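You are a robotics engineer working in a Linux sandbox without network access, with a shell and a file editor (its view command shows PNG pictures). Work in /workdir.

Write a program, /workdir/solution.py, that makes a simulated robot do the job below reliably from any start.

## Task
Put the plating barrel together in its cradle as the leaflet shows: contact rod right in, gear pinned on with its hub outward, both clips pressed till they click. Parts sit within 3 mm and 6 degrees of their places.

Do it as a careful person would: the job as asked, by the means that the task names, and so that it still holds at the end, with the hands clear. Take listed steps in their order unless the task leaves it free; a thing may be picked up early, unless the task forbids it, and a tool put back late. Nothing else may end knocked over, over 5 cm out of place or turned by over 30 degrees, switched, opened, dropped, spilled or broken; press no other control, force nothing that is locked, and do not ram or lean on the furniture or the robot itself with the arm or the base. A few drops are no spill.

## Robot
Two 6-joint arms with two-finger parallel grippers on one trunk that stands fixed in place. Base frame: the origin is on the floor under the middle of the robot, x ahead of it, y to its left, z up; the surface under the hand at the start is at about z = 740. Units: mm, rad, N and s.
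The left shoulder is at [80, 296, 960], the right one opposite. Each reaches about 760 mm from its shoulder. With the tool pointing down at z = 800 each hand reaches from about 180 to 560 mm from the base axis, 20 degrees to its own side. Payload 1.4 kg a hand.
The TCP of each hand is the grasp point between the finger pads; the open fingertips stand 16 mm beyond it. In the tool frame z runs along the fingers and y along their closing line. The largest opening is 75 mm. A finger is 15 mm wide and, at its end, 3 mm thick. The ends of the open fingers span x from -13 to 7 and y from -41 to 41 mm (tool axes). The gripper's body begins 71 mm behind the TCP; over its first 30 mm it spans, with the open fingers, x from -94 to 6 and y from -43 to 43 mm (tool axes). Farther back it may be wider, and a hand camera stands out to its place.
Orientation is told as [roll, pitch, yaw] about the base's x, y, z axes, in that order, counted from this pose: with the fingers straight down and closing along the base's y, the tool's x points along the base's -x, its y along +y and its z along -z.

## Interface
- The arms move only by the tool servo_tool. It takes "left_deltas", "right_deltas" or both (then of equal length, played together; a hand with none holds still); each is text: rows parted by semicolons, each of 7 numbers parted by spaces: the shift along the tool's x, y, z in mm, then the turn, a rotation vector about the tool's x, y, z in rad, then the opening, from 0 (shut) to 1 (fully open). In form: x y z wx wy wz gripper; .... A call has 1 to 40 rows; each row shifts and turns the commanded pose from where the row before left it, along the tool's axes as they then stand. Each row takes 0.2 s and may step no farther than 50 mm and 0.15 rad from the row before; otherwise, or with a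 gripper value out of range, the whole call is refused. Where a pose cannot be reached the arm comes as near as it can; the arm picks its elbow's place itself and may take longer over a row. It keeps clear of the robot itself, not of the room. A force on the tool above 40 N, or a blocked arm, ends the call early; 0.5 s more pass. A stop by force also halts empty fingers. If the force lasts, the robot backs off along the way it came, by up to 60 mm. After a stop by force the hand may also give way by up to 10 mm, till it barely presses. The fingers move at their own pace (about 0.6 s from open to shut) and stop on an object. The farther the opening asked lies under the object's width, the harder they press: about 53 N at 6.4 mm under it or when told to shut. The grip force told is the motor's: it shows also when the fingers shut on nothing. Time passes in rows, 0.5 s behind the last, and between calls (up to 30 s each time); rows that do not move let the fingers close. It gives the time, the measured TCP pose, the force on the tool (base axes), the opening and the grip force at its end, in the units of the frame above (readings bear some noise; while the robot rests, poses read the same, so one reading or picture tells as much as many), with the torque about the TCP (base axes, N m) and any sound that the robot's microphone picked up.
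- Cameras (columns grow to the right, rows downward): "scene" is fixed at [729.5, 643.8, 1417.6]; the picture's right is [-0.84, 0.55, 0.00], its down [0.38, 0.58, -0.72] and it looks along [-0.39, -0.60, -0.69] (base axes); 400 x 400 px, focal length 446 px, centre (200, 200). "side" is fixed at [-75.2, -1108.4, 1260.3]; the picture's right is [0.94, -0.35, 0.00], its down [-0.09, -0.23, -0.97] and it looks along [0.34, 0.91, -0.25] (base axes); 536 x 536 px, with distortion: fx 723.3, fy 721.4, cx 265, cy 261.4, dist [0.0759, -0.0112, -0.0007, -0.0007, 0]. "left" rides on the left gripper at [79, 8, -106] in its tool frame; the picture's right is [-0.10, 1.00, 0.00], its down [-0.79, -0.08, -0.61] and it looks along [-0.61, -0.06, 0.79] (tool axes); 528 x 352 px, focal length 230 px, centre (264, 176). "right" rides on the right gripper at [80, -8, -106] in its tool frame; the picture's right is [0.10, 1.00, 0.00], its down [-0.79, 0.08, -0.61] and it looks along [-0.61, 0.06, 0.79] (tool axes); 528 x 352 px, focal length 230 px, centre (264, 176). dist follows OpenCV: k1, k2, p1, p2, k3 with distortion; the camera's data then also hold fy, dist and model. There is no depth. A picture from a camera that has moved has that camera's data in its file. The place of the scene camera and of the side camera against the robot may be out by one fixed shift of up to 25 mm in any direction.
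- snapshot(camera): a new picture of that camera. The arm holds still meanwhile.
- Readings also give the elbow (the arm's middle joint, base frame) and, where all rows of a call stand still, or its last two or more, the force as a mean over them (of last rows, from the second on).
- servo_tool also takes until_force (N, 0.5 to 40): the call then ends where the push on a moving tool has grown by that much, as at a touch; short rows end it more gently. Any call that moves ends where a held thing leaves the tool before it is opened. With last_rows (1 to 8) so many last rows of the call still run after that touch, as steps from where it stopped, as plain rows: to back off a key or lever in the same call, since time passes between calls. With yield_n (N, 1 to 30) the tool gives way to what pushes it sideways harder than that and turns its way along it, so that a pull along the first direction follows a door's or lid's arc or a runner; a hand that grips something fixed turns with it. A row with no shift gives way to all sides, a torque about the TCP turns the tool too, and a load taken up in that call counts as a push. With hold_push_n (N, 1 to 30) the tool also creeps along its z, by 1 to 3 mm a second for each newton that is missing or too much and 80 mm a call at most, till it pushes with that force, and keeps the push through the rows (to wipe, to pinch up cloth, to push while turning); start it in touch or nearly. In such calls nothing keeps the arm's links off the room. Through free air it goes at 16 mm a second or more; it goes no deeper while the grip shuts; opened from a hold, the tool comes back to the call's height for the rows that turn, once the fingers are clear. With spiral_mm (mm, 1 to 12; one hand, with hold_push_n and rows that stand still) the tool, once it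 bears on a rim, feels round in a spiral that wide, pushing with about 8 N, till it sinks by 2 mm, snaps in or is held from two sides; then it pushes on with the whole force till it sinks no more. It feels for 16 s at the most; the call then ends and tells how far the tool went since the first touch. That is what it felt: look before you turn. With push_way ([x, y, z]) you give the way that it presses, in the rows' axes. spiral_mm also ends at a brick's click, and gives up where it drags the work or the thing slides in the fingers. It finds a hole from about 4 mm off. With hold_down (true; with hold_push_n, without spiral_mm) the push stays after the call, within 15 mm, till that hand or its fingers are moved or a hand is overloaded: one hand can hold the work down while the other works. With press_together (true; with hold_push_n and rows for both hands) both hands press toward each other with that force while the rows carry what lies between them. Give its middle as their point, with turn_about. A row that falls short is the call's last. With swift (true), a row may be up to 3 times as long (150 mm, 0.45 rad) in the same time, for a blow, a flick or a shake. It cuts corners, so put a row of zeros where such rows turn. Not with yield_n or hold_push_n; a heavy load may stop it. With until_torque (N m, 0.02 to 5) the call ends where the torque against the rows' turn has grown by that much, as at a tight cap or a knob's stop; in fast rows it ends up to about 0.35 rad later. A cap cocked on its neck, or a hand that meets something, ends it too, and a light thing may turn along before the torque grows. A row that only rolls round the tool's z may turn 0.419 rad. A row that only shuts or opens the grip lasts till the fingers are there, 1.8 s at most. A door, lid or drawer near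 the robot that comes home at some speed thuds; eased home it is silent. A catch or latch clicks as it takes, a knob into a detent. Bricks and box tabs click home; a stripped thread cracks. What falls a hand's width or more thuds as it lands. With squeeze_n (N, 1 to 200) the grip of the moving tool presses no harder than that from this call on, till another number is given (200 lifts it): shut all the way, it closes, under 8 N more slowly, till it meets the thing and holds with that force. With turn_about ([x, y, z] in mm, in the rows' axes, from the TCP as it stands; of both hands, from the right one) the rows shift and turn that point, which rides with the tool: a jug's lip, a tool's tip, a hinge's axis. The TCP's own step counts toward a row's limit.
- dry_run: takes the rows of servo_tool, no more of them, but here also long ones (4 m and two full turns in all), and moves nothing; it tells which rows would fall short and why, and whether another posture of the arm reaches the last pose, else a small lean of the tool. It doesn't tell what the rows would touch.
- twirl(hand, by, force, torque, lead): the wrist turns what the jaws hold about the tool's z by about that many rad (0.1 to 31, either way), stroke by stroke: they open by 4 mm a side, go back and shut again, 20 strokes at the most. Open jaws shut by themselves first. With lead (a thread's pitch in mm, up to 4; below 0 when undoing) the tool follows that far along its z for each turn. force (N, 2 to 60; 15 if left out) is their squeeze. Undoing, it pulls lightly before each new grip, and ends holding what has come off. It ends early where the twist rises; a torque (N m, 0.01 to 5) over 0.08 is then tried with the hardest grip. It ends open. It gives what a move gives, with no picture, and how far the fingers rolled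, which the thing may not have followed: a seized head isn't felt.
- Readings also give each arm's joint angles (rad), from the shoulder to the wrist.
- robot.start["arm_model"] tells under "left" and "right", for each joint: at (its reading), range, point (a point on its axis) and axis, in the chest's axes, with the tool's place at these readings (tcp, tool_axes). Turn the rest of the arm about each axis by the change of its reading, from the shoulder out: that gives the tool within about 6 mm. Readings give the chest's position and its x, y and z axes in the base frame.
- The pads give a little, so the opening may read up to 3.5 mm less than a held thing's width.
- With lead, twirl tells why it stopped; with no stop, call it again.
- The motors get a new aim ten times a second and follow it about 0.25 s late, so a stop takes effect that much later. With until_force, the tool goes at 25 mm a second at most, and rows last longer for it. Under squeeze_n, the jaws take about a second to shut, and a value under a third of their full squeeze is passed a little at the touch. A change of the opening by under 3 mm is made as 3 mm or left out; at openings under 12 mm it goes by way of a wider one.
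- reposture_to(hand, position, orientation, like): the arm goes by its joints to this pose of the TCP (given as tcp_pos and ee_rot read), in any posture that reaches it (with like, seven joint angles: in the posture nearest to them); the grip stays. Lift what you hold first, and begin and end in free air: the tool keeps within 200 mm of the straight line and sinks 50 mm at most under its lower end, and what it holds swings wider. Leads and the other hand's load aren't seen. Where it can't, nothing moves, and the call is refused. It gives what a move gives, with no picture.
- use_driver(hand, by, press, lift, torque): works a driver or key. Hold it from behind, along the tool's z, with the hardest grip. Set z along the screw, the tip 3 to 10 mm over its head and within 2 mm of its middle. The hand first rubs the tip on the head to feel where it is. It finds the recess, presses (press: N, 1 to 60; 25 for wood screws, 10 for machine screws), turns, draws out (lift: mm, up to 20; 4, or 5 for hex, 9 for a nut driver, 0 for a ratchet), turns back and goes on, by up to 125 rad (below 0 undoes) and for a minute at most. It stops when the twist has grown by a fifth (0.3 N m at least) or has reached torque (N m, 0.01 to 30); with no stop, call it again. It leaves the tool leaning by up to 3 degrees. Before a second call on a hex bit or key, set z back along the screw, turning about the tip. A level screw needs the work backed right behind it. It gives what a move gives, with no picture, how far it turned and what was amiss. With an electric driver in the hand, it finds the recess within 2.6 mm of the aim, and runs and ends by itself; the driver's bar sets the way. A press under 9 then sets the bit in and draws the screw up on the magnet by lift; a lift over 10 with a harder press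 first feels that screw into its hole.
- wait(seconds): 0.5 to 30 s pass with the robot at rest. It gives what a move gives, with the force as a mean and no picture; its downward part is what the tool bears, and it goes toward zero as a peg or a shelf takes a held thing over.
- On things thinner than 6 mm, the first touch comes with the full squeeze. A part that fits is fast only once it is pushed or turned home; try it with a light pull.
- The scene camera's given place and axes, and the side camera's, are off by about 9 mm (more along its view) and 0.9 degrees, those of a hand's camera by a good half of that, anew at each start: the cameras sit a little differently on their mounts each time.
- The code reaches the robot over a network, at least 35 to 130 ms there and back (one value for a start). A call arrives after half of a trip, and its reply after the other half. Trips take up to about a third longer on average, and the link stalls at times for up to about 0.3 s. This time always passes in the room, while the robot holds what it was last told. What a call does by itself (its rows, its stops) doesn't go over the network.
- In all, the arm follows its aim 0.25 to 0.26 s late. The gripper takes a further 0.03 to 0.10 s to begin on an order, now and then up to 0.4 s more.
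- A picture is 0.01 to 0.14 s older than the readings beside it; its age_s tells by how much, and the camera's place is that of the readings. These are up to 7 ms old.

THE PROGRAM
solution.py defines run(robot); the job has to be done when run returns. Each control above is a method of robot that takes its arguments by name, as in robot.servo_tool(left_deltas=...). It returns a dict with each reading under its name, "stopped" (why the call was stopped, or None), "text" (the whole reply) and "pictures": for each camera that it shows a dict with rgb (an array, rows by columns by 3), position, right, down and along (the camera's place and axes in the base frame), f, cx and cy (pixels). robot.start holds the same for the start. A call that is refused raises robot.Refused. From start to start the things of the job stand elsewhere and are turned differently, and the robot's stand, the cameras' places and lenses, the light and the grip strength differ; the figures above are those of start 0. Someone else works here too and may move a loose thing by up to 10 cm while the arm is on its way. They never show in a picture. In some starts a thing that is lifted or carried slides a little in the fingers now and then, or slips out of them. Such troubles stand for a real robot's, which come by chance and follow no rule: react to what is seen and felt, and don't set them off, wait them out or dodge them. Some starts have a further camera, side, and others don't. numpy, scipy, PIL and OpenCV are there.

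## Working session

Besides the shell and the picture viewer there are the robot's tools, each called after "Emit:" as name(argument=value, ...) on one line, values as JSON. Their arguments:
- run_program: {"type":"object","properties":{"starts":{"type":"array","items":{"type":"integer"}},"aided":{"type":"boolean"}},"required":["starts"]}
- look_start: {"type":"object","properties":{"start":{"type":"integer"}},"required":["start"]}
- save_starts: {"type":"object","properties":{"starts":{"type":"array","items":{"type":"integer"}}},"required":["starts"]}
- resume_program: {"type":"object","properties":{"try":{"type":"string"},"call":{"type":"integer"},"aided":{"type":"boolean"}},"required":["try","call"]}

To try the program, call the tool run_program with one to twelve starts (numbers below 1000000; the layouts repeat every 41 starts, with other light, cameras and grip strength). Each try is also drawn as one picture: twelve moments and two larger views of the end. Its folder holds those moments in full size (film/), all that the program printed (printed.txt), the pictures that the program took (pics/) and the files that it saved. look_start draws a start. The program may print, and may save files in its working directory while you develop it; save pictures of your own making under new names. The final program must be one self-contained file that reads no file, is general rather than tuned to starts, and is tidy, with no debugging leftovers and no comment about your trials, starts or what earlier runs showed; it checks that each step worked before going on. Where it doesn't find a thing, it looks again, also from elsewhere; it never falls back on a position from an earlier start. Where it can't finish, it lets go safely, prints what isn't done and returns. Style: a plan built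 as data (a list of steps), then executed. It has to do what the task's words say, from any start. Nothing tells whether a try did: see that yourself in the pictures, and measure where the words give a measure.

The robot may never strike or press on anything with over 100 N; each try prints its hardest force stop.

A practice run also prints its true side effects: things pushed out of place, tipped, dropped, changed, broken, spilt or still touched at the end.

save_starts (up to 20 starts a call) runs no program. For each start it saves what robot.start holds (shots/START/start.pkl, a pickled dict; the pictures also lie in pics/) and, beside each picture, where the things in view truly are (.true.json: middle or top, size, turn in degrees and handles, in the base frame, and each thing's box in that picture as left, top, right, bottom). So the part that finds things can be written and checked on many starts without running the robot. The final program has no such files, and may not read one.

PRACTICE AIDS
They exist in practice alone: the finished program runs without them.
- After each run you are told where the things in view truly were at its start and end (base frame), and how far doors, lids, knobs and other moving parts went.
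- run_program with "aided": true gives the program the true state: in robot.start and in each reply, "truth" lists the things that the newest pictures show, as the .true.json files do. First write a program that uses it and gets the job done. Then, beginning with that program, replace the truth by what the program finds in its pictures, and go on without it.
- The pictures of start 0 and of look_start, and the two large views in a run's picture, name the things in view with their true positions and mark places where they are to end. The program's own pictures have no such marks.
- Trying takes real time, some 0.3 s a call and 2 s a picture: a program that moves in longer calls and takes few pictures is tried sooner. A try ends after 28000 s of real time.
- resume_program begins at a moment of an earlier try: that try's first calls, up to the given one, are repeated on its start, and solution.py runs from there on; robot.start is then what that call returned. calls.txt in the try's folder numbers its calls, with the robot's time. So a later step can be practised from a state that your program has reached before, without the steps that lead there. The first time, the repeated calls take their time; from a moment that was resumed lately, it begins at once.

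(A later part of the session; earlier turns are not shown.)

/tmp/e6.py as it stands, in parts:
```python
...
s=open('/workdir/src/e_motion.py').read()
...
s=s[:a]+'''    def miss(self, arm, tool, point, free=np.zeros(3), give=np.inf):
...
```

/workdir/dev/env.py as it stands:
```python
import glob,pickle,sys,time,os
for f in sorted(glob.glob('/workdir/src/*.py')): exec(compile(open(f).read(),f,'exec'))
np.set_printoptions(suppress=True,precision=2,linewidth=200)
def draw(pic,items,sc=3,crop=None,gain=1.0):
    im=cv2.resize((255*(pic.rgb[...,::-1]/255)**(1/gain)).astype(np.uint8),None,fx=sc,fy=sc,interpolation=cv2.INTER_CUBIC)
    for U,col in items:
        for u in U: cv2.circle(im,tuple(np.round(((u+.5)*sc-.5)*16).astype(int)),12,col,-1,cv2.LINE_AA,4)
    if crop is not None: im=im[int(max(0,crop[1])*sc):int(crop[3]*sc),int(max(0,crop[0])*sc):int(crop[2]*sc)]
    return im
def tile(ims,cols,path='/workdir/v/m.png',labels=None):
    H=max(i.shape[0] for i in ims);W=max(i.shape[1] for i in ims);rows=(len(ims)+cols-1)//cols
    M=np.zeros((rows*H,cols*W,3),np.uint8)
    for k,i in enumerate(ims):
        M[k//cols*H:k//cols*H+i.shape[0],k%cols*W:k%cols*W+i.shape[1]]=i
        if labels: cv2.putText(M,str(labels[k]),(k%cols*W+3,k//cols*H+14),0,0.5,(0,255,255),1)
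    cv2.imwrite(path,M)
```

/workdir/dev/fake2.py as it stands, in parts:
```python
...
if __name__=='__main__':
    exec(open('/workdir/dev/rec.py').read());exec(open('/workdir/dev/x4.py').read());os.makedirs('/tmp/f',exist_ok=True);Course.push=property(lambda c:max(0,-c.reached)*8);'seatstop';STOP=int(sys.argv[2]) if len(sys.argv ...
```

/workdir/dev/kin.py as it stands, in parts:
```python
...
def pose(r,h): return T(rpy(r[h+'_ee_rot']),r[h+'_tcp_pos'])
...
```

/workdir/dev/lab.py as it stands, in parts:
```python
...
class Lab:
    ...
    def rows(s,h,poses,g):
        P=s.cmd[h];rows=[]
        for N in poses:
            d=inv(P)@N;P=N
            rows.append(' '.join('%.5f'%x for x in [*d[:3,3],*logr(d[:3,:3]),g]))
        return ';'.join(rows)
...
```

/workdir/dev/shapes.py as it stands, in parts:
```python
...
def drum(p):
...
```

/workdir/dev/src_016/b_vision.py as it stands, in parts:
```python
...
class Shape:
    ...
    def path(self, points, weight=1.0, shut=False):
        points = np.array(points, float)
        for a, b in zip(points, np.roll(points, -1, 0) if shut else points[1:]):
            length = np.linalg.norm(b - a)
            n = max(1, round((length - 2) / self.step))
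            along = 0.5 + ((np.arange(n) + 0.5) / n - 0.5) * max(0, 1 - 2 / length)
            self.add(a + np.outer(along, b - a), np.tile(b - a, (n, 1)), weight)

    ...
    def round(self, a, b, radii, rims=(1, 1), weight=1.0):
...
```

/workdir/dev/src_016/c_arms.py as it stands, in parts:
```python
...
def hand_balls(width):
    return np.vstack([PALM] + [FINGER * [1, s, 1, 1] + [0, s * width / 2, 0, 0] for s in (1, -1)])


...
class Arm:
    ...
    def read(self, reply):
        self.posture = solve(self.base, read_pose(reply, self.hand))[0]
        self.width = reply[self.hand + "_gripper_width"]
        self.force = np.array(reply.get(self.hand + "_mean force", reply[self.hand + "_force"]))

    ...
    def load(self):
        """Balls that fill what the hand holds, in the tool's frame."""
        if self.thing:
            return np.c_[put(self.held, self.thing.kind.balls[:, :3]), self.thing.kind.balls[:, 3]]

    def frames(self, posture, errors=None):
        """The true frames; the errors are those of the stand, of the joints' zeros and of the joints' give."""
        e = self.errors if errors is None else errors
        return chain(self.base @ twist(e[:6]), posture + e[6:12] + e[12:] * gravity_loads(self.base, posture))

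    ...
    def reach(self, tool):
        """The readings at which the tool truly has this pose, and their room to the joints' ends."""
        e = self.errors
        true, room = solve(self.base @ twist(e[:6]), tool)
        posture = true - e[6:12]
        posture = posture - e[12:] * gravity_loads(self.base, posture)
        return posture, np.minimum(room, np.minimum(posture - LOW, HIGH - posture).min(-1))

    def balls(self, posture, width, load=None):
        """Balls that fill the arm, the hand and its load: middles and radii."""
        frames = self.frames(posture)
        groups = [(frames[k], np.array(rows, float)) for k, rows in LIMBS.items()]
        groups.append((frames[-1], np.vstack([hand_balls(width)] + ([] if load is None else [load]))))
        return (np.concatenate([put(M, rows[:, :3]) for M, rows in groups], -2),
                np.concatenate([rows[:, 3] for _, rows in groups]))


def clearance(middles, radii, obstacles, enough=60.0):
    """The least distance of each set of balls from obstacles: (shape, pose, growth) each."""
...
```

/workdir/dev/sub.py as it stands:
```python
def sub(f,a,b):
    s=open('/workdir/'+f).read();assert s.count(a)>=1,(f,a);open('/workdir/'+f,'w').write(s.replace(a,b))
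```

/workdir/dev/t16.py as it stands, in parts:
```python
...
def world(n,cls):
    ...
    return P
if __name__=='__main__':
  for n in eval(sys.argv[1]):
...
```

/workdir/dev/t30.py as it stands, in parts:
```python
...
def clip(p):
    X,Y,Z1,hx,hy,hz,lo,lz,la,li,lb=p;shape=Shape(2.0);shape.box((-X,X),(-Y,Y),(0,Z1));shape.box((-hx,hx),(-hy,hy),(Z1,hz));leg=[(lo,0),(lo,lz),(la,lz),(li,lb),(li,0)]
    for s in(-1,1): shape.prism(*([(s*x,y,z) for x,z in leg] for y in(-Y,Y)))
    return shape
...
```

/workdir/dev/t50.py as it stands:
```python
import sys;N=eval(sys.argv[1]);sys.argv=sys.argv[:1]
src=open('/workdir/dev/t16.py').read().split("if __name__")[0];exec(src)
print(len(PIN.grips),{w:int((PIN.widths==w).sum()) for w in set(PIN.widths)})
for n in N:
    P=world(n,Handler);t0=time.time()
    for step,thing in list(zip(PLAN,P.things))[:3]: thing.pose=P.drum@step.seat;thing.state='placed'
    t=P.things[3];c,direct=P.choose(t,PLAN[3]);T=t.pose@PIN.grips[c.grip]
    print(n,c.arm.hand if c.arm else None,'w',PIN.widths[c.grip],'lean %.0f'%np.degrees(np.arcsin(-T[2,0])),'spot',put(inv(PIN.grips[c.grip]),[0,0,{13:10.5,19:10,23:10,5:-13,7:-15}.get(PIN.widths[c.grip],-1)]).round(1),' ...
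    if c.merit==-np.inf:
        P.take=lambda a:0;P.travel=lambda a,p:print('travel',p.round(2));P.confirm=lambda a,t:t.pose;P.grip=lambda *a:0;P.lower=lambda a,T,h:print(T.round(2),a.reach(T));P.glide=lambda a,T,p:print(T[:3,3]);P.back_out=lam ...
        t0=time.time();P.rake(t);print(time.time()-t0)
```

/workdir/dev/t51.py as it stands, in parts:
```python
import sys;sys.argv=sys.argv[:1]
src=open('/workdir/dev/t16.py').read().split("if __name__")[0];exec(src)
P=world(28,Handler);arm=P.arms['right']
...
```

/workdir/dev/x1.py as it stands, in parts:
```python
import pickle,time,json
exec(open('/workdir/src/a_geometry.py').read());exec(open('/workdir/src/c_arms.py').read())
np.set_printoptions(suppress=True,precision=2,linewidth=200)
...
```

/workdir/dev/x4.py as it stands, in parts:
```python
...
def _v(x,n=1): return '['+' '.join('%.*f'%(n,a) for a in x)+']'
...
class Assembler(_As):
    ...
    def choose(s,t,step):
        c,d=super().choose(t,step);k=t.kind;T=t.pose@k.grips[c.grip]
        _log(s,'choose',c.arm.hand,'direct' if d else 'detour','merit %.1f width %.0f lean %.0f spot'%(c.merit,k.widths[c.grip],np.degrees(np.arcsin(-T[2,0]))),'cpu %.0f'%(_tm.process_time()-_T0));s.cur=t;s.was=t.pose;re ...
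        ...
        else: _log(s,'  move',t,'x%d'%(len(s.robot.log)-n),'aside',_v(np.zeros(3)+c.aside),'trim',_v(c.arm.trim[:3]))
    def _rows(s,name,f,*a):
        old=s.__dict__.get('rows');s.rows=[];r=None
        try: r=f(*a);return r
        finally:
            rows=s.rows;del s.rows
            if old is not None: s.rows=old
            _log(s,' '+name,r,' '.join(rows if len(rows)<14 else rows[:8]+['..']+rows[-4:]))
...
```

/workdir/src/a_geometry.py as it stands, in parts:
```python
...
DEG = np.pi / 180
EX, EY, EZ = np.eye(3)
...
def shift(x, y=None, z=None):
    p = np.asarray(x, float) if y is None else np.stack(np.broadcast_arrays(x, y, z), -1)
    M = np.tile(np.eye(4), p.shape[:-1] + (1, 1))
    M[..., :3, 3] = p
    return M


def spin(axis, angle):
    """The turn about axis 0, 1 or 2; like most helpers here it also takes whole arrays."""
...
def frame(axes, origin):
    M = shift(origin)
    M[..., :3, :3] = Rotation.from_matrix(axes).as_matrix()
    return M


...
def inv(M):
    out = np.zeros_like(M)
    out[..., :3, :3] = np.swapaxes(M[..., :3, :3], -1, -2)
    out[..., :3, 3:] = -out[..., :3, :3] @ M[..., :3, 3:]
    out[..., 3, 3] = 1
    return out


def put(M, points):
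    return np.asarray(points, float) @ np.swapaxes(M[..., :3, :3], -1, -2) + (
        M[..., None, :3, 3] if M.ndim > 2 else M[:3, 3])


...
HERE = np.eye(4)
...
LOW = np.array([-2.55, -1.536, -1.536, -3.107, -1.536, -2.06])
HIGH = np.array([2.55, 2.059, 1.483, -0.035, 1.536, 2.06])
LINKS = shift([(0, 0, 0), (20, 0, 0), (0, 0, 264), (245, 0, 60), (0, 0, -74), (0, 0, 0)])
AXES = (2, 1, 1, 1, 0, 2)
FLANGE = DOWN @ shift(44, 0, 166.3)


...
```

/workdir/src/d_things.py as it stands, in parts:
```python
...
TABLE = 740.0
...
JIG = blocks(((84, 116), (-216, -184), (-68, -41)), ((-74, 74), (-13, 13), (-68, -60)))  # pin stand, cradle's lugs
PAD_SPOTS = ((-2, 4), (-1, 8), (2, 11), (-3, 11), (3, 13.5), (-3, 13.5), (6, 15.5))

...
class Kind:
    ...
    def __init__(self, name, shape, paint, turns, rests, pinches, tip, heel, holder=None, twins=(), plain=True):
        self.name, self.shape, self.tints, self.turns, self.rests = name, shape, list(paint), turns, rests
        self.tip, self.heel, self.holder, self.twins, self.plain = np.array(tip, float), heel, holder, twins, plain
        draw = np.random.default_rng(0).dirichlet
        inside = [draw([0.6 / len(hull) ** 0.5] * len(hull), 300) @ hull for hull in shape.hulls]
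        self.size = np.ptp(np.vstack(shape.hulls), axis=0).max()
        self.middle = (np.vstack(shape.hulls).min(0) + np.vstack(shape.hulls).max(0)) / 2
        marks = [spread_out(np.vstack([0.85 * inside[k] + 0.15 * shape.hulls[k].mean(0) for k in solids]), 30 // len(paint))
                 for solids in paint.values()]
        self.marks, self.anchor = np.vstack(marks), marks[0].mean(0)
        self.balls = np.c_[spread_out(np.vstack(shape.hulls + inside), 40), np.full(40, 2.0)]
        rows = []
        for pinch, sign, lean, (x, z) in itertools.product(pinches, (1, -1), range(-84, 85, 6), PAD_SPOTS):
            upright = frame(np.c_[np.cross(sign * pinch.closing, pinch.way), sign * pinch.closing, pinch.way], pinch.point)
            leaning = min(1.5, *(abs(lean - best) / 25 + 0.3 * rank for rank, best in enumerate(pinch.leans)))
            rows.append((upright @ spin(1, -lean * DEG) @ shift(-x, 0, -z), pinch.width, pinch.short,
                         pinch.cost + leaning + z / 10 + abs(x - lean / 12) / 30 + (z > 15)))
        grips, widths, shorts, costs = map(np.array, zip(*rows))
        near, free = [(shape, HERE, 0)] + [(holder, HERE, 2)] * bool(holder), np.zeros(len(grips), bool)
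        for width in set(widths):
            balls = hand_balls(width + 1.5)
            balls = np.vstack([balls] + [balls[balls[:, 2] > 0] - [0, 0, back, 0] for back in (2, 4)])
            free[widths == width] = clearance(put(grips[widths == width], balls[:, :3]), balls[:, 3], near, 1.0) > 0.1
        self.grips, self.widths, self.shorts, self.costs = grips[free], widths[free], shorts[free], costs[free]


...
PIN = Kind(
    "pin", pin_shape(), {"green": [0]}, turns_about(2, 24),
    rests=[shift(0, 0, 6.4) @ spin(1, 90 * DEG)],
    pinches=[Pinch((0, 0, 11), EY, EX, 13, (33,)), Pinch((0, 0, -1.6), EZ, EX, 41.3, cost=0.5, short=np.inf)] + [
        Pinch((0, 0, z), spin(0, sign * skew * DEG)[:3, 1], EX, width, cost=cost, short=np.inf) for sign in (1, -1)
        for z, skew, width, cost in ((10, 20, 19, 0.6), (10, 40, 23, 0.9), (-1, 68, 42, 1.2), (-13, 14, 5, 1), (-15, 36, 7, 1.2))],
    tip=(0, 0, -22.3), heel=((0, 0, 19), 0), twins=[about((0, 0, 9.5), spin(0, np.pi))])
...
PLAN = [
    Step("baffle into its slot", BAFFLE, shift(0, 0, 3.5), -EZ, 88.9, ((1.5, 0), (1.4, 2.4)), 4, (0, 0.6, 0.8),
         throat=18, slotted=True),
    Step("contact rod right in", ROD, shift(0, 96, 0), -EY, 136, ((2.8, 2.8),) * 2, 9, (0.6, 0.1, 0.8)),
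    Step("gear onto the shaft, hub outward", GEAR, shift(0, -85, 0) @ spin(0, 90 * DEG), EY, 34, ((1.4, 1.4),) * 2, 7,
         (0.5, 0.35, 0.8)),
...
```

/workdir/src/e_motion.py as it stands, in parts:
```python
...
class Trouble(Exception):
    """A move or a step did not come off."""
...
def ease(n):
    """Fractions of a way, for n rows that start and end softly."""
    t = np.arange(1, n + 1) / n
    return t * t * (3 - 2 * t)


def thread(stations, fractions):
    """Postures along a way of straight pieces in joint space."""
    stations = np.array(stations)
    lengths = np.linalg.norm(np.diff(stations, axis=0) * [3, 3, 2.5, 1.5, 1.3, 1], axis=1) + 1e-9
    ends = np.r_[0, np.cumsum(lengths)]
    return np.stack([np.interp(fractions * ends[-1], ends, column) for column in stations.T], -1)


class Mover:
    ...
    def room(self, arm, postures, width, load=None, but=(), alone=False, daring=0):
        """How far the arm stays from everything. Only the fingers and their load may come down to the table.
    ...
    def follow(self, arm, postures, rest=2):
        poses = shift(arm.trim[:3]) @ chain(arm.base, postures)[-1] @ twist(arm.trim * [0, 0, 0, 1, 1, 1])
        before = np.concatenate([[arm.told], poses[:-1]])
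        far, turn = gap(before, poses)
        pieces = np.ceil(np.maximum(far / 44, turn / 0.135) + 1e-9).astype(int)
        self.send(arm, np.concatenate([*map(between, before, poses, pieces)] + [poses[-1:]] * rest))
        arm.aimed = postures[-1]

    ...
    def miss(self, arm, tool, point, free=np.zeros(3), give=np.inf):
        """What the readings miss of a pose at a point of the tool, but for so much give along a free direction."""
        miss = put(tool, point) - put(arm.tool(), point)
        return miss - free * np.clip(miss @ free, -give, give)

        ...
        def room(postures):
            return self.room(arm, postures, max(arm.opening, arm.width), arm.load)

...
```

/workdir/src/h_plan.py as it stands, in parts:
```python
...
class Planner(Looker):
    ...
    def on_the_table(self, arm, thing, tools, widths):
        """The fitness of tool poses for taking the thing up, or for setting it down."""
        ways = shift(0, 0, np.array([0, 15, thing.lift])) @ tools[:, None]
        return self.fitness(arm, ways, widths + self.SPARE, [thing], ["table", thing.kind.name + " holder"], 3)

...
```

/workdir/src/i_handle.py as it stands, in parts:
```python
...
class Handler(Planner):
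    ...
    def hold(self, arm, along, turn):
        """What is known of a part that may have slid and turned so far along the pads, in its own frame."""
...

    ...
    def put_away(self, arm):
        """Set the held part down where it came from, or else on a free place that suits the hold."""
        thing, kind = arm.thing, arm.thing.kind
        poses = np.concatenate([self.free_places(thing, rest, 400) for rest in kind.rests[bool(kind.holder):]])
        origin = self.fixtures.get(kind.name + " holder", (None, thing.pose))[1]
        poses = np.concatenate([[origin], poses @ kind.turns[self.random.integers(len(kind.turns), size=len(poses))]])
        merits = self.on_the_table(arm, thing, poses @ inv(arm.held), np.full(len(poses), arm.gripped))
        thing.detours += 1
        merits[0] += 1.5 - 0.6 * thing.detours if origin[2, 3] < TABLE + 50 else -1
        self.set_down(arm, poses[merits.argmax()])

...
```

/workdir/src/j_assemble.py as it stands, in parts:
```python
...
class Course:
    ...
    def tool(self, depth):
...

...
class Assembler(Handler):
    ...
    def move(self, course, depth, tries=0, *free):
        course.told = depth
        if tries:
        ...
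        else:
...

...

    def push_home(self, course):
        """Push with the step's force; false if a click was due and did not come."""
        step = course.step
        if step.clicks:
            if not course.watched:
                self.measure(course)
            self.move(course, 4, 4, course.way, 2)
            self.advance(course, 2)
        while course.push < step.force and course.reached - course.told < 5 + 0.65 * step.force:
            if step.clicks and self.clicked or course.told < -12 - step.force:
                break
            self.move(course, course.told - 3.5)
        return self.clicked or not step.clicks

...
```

```bash
cd /workdir && export OMP_NUM_THREADS=1 && cat > /tmp/e.py <<'E'
import sys;sys.path.insert(0,'/workdir/dev')
from sub import sub
sub('src/c_arms.py','''AXES = (2, 1, 1, 1, 0, 2)
''','''AXES = (2, 1, 1, 1, 0, 2)
STIFFNESS = np.array([400, 350, 350, 24, 24, 24]) * 1000    # N mm a radian
''')
sub('src/c_arms.py','''    def balls(self, posture, width, load=None):
''','''    def pressing(self, tool, point, force):
        """The posture to command, so that the soft joints bring just this force to bear at a point of the tool."""
        posture = self.reach(tool)[0]
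        torques = [np.cross(put(tool, point) - joint[:3, 3], force) @ joint[:3, axis]
                   for joint, axis in zip(self.frames(posture), AXES)]
        return posture + torques / STIFFNESS

    def balls(self, posture, width, load=None):
''')
sub('src/j_assemble.py','''        while course.push < step.force and course.reached - course.told < 5 + 0.65 * step.force:
            if step.clicks and self.clicked or course.told < -12 - step.force:
                break
            self.move(course, course.told - 3.5)
''','''        for force in np.arange(4, step.force + 5, 2.5):
            if course.push > step.force or course.reached < -12 or step.clicks and self.clicked:
                break
            self.bear(course, force)
''')
sub('src/j_assemble.py','''    def push_home(self, course):
''','''    def bear(self, course, force):
        """Push along the way, from where the hand has got to."""
        arm = course.arm
        goal = arm.pressing(course.tool(course.reached), course.point, force * course.way)
        self.follow(arm, thread([arm.aimed, goal.clip(LOW + 0.01, HIGH - 0.01)], ease(2)), rest=0)

    def push_home(self, course):
''')
sub('src/d_things.py','''        for width in set(widths):
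            balls = hand_balls(width + 1.5)
''','''        openings = widths + np.where(np.isinf(shorts), 5.5, 1.5)
        for opening in set(openings):
            balls, some = hand_balls(opening), openings == opening
''')
sub('src/d_things.py','free[widths == width] = clearance(put(grips[widths == width], balls[:, :3])','free[some] = clearance(put(grips[some], balls[:, :3])')
sub('dev/x4.py',"    def _rows(s,name","    def bear(s,c,f):\n        super().bear(c,f);m=s.miss(c.arm,c.tool(0),c.point);s.rows.append('f%.0f:%.1f%s%s'%(f,c.reached,_v(np.delete(-m,np.abs(c.way).argmax())),_v(c.arm.force,0))+('*' if s.robot.log[-1][2].get('heard') else ''))\n    def _rows(s,name")
E
python /tmp/e.py; python dev/t50.py "(20,25,10)"; echo "RESUME='/workdir/runs/020_start20/state5.pkl'" > /tmp/r.py; bash dev/mk.sh dev/x4.py /tmp/r.py
```

```text
3320 {np.float64(5.0): 304, np.float64(7.0): 112, np.float64(41.3): 406, np.float64(42.0): 812, np.float64(13.0): 406, np.float64(19.0): 714, np.float64(23.0): 566}
20 right w 7.0 lean 48 spot [ 6.   0.  15.5] -3.0 False 2s
25 right w 19.0 lean 48 spot [ 3.   0.  13.5] -1.0 False 2s
10 right w 42.0 lean 48 spot [ 3.  -0.  13.5] -1.6 False 2sTraceback (most recent call last):
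  File "/tmp/e.py", line 3, in <module>
    sub('src/c_arms.py','''AXES = (2, 1, 1, 1, 0, 2)
    ~~~^^^^^^^^^^^^^^^^^^^^^^^^^^^^^^^^^^^^^^^^^^^^^
    ''','''AXES = (2, 1, 1, 1, 0, 2)
    ^^^^^^^^^^^^^^^^^^^^^^^^^^^^^^^^
    STIFFNESS = np.array([400, 350, 350, 24, 24, 24]) * 1000    # N mm a radian
    ^^^^^^^^^^^^^^^^^^^^^^^^^^^^^^^^^^^^^^^^^^^^^^^^^^^^^^^^^^^^^^^^^^^^^^^^^^^
    ''')
    ^^^^
  File "/workdir/dev/sub.py", line 2, in sub
    s=open('/workdir/'+f).read();assert s.count(a)>=1,(f,a);open('/workdir/'+f,'w').write(s.replace(a,b))
                                        ^^^^^^^^^^^^^
AssertionError: ('src/c_arms.py', 'AXES = (2, 1, 1, 1, 0, 2)\n')
```

Emit:
resume_program(try="020_start20", call=483, aided=true)

```text
start 20: the program ran to its end; ended at 1218 s after 166 calls; force stops 0; side effects: none; picture: runs/021_start20/film.png
truly, at the start (base frame, mm): baffle plate middle [475.0, 180.0, 785.0], turned -90.0 degrees; contact rod middle [695.0, 224.0, 755.0], turned 90.0 degrees; drive gear middle [467.0, -78.0, 749.0], turned -78.0 degrees; lock pin middle [637.0, -65.0, 746.0], turned -69.0 degrees; barrel door middle [495.0, 64.0, 753.0], turned 96.0 degrees; door clip middle [569.0, -113.0, 755.0], turned -94.0 degrees; door clip middle [488.0, -214.0, 755.0], turned -178.0 degrees; barrel drum middle [595.0, 37.0, 814.0], turned -90.0 degrees
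truly, at the end (base frame, mm): baffle plate middle [596.0, 50.0, 812.0], turned 100.0 degrees; contact rod middle [596.0, 95.0, 808.0], turned -180.0 degrees; drive gear middle [595.0, -45.0, 808.0], turned 179.0 degrees; lock pin middle [594.0, -61.0, 813.0], turned -179.0 degrees; barrel door middle [595.0, 50.0, 867.0], turned 89.0 degrees; door clip middle [595.0, 5.0, 867.0], turned -91.0 degrees; door clip middle [596.0, 95.0, 867.0], turned -90.0 degrees
The barrel is put together.
t 1218 cpu 15 MB 264
```

```bash
cd /workdir && export OMP_NUM_THREADS=1 && grep -E "choose|push|TROUBLE" runs/021_start20/trace.txt | cut -c1-250; sed -i "0,/src\/c_arms.py/s//src\/a_geometry.py/" /tmp/e.py && python /tmp/e.py && python dev/t50.py "(20,25,10)" && bash dev/mk.sh dev/x4.py /tmp/r.py; grep -c STIFFNESS solution.py
```

```text
  3  973s choose right direct merit -0.1 width 14 lean 53 spot cpu 5
 46 1044s  push False 4:5.5[-0.1 -0.5]F1 -5:0.8[0.1 -1.8]F6 -9:0.5[1.3 -2.2]F7 -12:-0.3[1.4 -2.6]F10 -16:-1.0[1.9 -2.9]F12 -19:-2.0[3.1 -2.9]F15 -23:-2.8[3.7 -3.0]F16
 63 1063s  push False 4:4.9[0.1 0.2]F-2 -7:0.1[0.4 0.6]F4 -11:-0.6[1.1 0.2]F4 -14:-1.1[2.5 0.9]F5 -18:-2.0[3.1 0.6]F9 -21:-2.5[3.6 -0.5]F13 -25:-3.5[4.0 -0.5]F15
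 81 1083s  push False 4:6.3[0.4 -0.2]F0 -9:1.6[0.8 -0.2]F4 -12:0.5[2.2 0.6]F6 -16:-0.3[3.1 -0.1]F8 -19:-1.1[3.6 -0.5]F12 -23:-2.0[3.8 -1.1]F14
 94 1097s  push True 4:5.8[0.2 0.1]F-3
 99 1110s choose right detour merit 0.6 width 14 lean 18 spot cpu 11
127 1154s choose left direct merit 0.5 width 14 lean 36 spot cpu 13
162 1208s  push True 4:2.3[-0.6 -0.4]F2 -2:0.7[-0.1 -0.5]F7 -6:-0.2[0.7 -0.1]F11 -9:-0.9[0.8 -0.2]F11 -12:-1.9[0.7 -0.2]F17 -16:-3.1[0.6 0.0]F18*
3722 {np.float64(5.0): 388, np.float64(7.0): 280, np.float64(41.3): 406, np.float64(42.0): 812, np.float64(13.0): 406, np.float64(19.0): 812, np.float64(23.0): 618}
20 right w 7.0 lean 48 spot [ 6.   0.  15.5] -3.0 False 2s
25 right w 7.0 lean 36 spot [ 3.   0.  13.5] -0.4 False 2s
10 right w 42.0 lean 48 spot [ 3.  -0.  13.5] -1.6 False 2s
2
```

Emit:
resume_program(try="020_start20", call=483, aided=true)

```text
start 20: the program ran to its end; ended at 1156 s after 118 calls; force stops 0; side effects: none; picture: runs/022_start20/film.png
truly, at the start (base frame, mm): baffle plate middle [475.0, 180.0, 785.0], turned -90.0 degrees; contact rod middle [695.0, 224.0, 755.0], turned 90.0 degrees; drive gear middle [467.0, -78.0, 749.0], turned -78.0 degrees; lock pin middle [637.0, -65.0, 746.0], turned -69.0 degrees; barrel door middle [495.0, 64.0, 753.0], turned 96.0 degrees; door clip middle [569.0, -113.0, 755.0], turned -94.0 degrees; door clip middle [488.0, -214.0, 755.0], turned -178.0 degrees; barrel drum middle [595.0, 37.0, 814.0], turned -90.0 degrees
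truly, at the end (base frame, mm): contact rod middle [596.0, 95.0, 808.0], turned -179.0 degrees; drive gear middle [596.0, -44.0, 808.0], turned -179.0 degrees; lock pin middle [596.0, -60.0, 813.0], turned -178.0 degrees; barrel door middle [596.0, 51.0, 867.0], turned 90.0 degrees; door clip middle [596.0, 6.0, 867.0], turned -91.0 degrees; door clip middle [596.0, 96.0, 867.0], turned 91.0 degrees
The barrel is put together.
t 1156 cpu 13 MB 260
```

```bash
cd /workdir && grep -E "choose|push|TROUBLE" runs/022_start20/trace.txt | cut -c1-350; sed -n '85,97p' runs/021_start20/trace.txt | cut -c1-200; grep -B6 "push True 4:5.8" runs/021_start20/trace.txt | cut -c1-200
```

```text
  3  973s choose right direct merit -0.1 width 14 lean 54 spot cpu 4
 44 1029s  push True 4:6.4[-0.0 0.3]F0 f4:0.5[-0.6 -1.8][2 3 6] f6:-0.2[-0.4 -2.1][-6 -3 5] f9:-1.2[-0.6 -2.3][-6 -4 6] f12:-2.3[-1.5 -1.3][-3 -1 10] f14:-4.1[-1.7 -2.8][-3 -0 15]*
 49 1038s choose right detour merit 0.6 width 14 lean 11 spot cpu 9
 78 1086s choose left direct merit 0.5 width 14 lean 36 spot cpu 11
114 1146s  push True 4:5.5[-0.3 0.6]F-2 f4:1.1[-0.8 0.4][-8 3 0] f6:0.4[-1.1 -0.1][2 -0 7] f9:-0.5[-1.4 0.1][2 -2 12] f12:-1.6[-1.5 0.0][-7 3 10] f14:-3.2[-1.8 0.9][-5 2 13]*
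 70 1071s  advance True 2:6.7[0.4 0.3]F-1 -0:6.4[0.1 0.4]F-1 -3:5.7[-0.3 1.0]F1 -5:4.1[-0.5 1.7]F3 -8:1.9[-0.3 1.2]F2
 76 1078s  advance True -0:4.3[-0.1 -0.5]F1 -3:2.6[0.2 -0.5]F3 -5:2.0[1.4 -0.9]F2
 81 1083s  push False 4:6.3[0.4 -0.2]F0 -9:1.6[0.8 -0.2]F4 -12:0.5[2.2 0.6]F6 -16:-0.3[3.1 -0.1]F8 -19:-1.1[3.6 -0.5]F12 -23:-2.0[3.8 -1.1]F14
 83 1086s   move 6:6.9[-0.2 -0.9]F-4 x2 aside [0.0 2.8 0.0] trim [0.6 -1.2 0.8]
 86 1088s  advance True 3:6.4[-0.6 -0.7]F-2 0:5.5[-0.7 -0.1]F-2 -2:3.9[-0.5 -0.5]F1
 94 1097s  advance True 0:3.6[0.1 0.4]F-0 -2:2.8[0.1 0.3]F-1 -5:1.4[0.6 0.3]F2
 94 1097s  push True 4:5.8[0.2 0.1]F-3
```

```bash
cd /workdir && export OMP_NUM_THREADS=1 && python - <<'E'
exec(open('/workdir/dev/env.py').read())
L=pickle.load(open('runs/021_start20/log.pkl','rb'))['log']
for i in range(76,100):
    n,kw,r=L[i]
    tr={t['name']:t['centre'] for t in r.get('truth') or [] if t['name'] in('barrel drum','barrel door')};c=[t['centre'] for t in r.get('truth') or [] if t['name']=='door clip']
    print(i,n,r.get('heard'),r['right_tcp_pos'],r['right_force'],r['right_gripper_width'],(tr,c) if n=='snapshot' else '')
import glob,collections
C=collections.Counter()
for f in glob.glob('runs/02[01]_*/log.pkl')+glob.glob('runs/016_*/log.pkl'):
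    for n,kw,r in pickle.load(open(f,'rb'))['log']:
        if r.get('heard'): C[str(r['heard'])]+=1
print(C)
E
```

```text
76 servo_tool None [588.7, 2.3, 891.4] [0.1, 0.1, 3.9] 12.7 
77 servo_tool None [589.8, 3.1, 890.2] [-2.1, -1.2, 5.6] 12.7 
78 servo_tool None [590.3, 2.8, 889.3] [-1.1, -0.7, 7.8] 12.7 
79 servo_tool None [590.6, 2.5, 888.5] [-3.2, -1.0, 11.7] 12.7 
80 servo_tool None [590.8, 2.0, 887.6] [-8.4, -2.7, 13.6] 12.7 
81 servo_tool snap [588.0, 5.9, 897.0] [-1.6, -2.2, -5.0] 12.7 
82 servo_tool None [587.9, 6.0, 897.0] [-2.1, -2.5, -3.8] 12.7 
83 servo_tool None [587.6, 6.2, 896.5] [1.7, 0.2, -2.2] 12.7 
84 servo_tool None [587.4, 6.8, 895.6] [2.7, -0.2, -1.6] 12.7 
85 servo_tool None [587.6, 6.4, 894.0] [1.9, 0.2, 1.1] 12.7 
86 servo_tool None [587.1, 6.8, 896.1] [-3.2, -4.1, -4.1] 12.7 
87 servo_tool None [587.2, 6.5, 896.1] [-4.2, -4.5, -3.0] 12.7 
88 servo_tool None [587.2, 6.5, 896.1] [-3.8, -4.5, -3.1] 12.7 
89 servo_tool None [587.6, 6.7, 896.0] [-5.4, -4.7, -2.6] 12.7 
90 servo_tool None [588.6, 7.1, 896.0] [-5.0, -4.7, -2.9] 12.7 
91 servo_tool None [588.3, 7.4, 893.8] [5.5, 1.7, -0.3] 12.7 
92 servo_tool None [588.3, 7.3, 893.0] [1.4, -0.7, -0.9] 12.7 
93 servo_tool None [588.8, 7.4, 891.5] [0.7, -0.6, 2.5] 12.7 
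94 servo_tool None [588.1, 8.3, 893.2] [6.9, 3.8, -1.0] 12.7 
95 servo_tool None [588.7, 8.0, 892.9] [-3.8, -3.1, -0.1] 32.9 
96 servo_tool None [585.8, 7.0, 919.6] [0.0, -0.2, -2.8] 32.9 
97 servo_tool None [492.3, -277.6, 802.1] [-0.2, 0.3, 0.9] 74.6 Traceback (most recent call last):
  File "<stdin>", line 6, in <module>
KeyError: 'right_tcp_pos'
```

```bash
cd /workdir && export OMP_NUM_THREADS=1 && cat > /tmp/e.py <<'E'
import sys;sys.path.insert(0,'/workdir/dev')
from sub import sub
sub('src/j_assemble.py','''            self.bear(course, force)
''','''            self.bear(course, force)
        self.move(course, course.reached)
''')
sub('src/i_handle.py','''        merits = self.on_the_table(arm, thing, poses @ inv(arm.held), np.full(len(poses), arm.gripped))
''','''        tilts = np.r_[0, self.random.choice((0, 0, 0, -0.3, 0.3, -0.6, 0.6), len(poses) - 1)]
        poses = poses @ inv(arm.held) @ spin(1, tilts) @ arm.held
        poses[1:, 2, 3] += TABLE - put(poses[1:], np.vstack(kind.shape.hulls))[..., 2].min(1)
        merits = self.on_the_table(arm, thing, poses @ inv(arm.held), np.full(len(poses), arm.gripped)) - 4 * np.abs(tilts)
        if merits.max() == -np.inf:
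            raise Trouble(f"there is no place to set the {kind.name} down")
''')
sub('src/i_handle.py','"""Set the held part down where it came from, or else on a free place that suits the hold."""','"""Set the held part down where it came from, or else on a free place that suits the hold, if need be tilted."""')
E
python /tmp/e.py; cat > dev/t53.py <<'E'
import sys;sys.argv=sys.argv[:1]
src=open('/workdir/dev/t16.py').read().split("if __name__")[0];exec(src)
P=world(20,Handler);t=P.things[3];arm=P.arms['right']
for step,thing in list(zip(PLAN,P.things))[:3]: thing.pose=P.drum@step.seat;thing.state='placed'
k=np.flatnonzero(PIN.widths<8);T=t.pose@PIN.grips[k];p,r=arm.reach(shift(0,0,np.array([0,15,42.]))@T[:,None])
for i in np.flatnonzero(r.min(1)>0.05):
    w=PIN.widths[k[i]];c=P.room(arm,p[i],w+11,but=[t],alone=True,daring=3)
    if c.min()>-2.5: print(w,put(inv(PIN.grips[k[i]]),[0,0,-15 if w==7 else -13]).round(1),'lean %.0f'%np.degrees(np.arccos(-T[i,2,2])),r[i].min().round(2),c.round(1))
E
python dev/t53.py
```

```text
7.0 [ 6.   0.  15.5] lean 48 0.25 [2.5 2.5 8. ]
```

```bash
cd /workdir && export OMP_NUM_THREADS=1 && cat >> dev/t53.py <<'E'
for skew in (-30,-36,-42):
 for z0 in (-13,-15,-17):
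  for lean in (42,45,48,51):
   for x,z in ((3,13.5),(4.5,14.5)):
    cl=-spin(0,skew*DEG)[:3,1];G=frame(np.c_[np.cross(cl,EX),cl,EX],(0,0,z0))@spin(1,-lean*DEG)@shift(-x,0,-z)
    p,r=arm.reach(shift(0,0,np.array([0,15,42.]))@t.pose@G);b=hand_balls(12.5);b=np.vstack([b]+[b[b[:,2]>0]-[0,0,k,0] for k in (2,4)])
    c=P.room(arm,p,18,but=[t],alone=True,daring=3)
    if r.min()>.05 and c.min()>-1: print(skew,z0,lean,x,z,r.min().round(2),c.round(1),'self %.1f'%clearance(put(G,b[:,:3])[None],b[:,3],[(PIN.shape,HERE,0)])[0])
E
python dev/t53.py
```

```text
7.0 [ 6.   0.  15.5] lean 48 0.25 [2.5 2.5 8. ]
-30 -13 45 3 13.5 0.26 [-0.8  0.9  3.5] self -1.1
-30 -13 48 3 13.5 0.33 [ 0.6 -0.7  4.7] self -1.5
-30 -13 48 4.5 14.5 0.33 [ 1.4 -0.6  4.5] self -0.1
-30 -15 48 3 13.5 0.32 [0.6 1.1 4. ] self -0.9
-30 -15 48 4.5 14.5 0.31 [0.7 1.3 4.2] self 0.2
-30 -17 48 3 13.5 0.3 [0.2 2.2 5.9] self -0.1
-30 -17 48 4.5 14.5 0.3 [0.  3.2 6.1] self 0.9
-36 -13 42 3 13.5 0.09 [1.4 3.3 6.5] self -1.4
-36 -13 42 4.5 14.5 0.08 [1.6 3.6 7. ] self 0.2
-36 -13 45 3 13.5 0.19 [1.4 1.8 7.8] self -1.9
-36 -13 45 4.5 14.5 0.19 [2.  2.  7.6] self -0.3
-36 -13 48 3 13.5 0.27 [0.6 2.9 9.1] self -2.3
-36 -13 48 4.5 14.5 0.27 [2.4 2.7 8.9] self -0.9
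-36 -15 42 3 13.5 0.06 [1.2 5.2 7.5] self -0.3
-36 -15 42 4.5 14.5 0.06 [0.9 5.4 7.7] self 0.4
-36 -15 45 3 13.5 0.17 [1.4 3.7 7.1] self -1.0
-36 -15 45 4.5 14.5 0.17 [3.1 3.9 6.8] self 0.1
-36 -15 48 3 13.5 0.25 [0.6 2.3 8.4] self -1.5
-36 -15 48 4.5 14.5 0.25 [2.4 2.4 8.2] self -0.1
-36 -17 45 3 13.5 0.16 [1.4 4.4 8.5] self -0.4
-36 -17 45 4.5 14.5 0.15 [2.9 5.8 8.7] self 0.7
-36 -17 48 3 13.5 0.24 [1.3 4.1 7.7] self -0.5
-36 -17 48 4.5 14.5 0.24 [2.4 4.3 7.8] self 0.6
-42 -13 45 3 13.5 0.09 [ 1.4  5.1 12. ] self -2.4
-42 -13 45 4.5 14.5 0.08 [ 3.1  4.8 11.7] self -0.7
-42 -13 48 3 13.5 0.18 [ 1.3  7.5 12.3] self -2.5
-42 -13 48 4.5 14.5 0.18 [ 2.4  7.2 12.4] self -1.3
-42 -15 45 3 13.5 0.06 [ 1.4  5.1 11.3] self -1.3
-42 -15 45 4.5 14.5 0.05 [ 3.1  5.2 11. ] self -0.1
-42 -15 48 3 13.5 0.16 [ 1.2  6.8 12.4] self -1.6
-42 -15 48 4.5 14.5 0.16 [ 2.4  6.5 12.4] self -0.3
-42 -17 48 3 13.5 0.14 [ 1.3  6.  11.9] self -1.3
-42 -17 48 4.5 14.5 0.14 [ 2.7  5.8 11.7] self -0.2
```

```bash
cd /workdir && export OMP_NUM_THREADS=1 && cat > /tmp/e.py <<'E'
import sys;sys.path.insert(0,'/workdir/dev')
from sub import sub
sub('src/d_things.py','(-3, 13.5), (6, 15.5))','(-3, 13.5), (4.5, 14.3), (6, 15.5))')
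sub('src/d_things.py','+ (z > 15)))','+ max(0, z - 13.5) / 2))')
sub('src/d_things.py','(-15, 36, 7, 1.2)','(-16.5, 34, 7, 1.2)')
sub('dev/t50.py','7:-15}','7:-16.5}')
E
python /tmp/e.py; python dev/t50.py "(20,25,10,9)"; bash dev/mk.sh dev/x4.py; cat > dev/sm.sh <<'E'
#!/bin/bash
# per-step summary of runs: sm.sh 020
cd /workdir/runs; for d in $1_*; do echo -n "${d#*start}: "; awk '/STEP/{if(s!="")printf "%s| ",o; s=$4; o=substr("brgpdcc",$4+1,1)" "} /advance False/{o=o"a"} /push False/{o=o"P"} / rub /{o=o"r"} / watch /{o=o"w"} /s press/{o=o"p"} /TROUBLE/{o=o"T"} /choose.*detour/{o=o"d"} /s rake$/{o=o"K"} END{printf "%s  %s\n",o,$2}' $d/trace.txt; done
E
bash dev/sm.sh 020
```

```text
4334 {np.float64(5.0): 460, np.float64(7.0): 378, np.float64(41.3): 464, np.float64(42.0): 928, np.float64(13.0): 464, np.float64(19.0): 928, np.float64(23.0): 712}
20 right w 7.0 lean 48 spot [ 4.5 -0.  14.3] -2.4 False 2s
25 right w 7.0 lean 36 spot [ 3.  -0.  13.5] -0.4 False 3s
10 right w 42.0 lean 48 spot [ 3.  -0.  13.5] -1.6 False 3s
9 right w 23.0 lean 42 spot [ 3.   0.  13.5] -0.2 False 3s
20: b warar| r waaaaaaaaaaaawp| g | p dTTd| d w| c PaPPPPwPPPPPwPPPPPTTTTTTTTTT  1395s
22: b wararararararararw| r w| g w| p d| d Tw| c w| c   1008s
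25: b w| r wp| g | p dT| d w| c | c d  757s
28: b war| r wp| g w| p KTd| d w| c | c   834s
```

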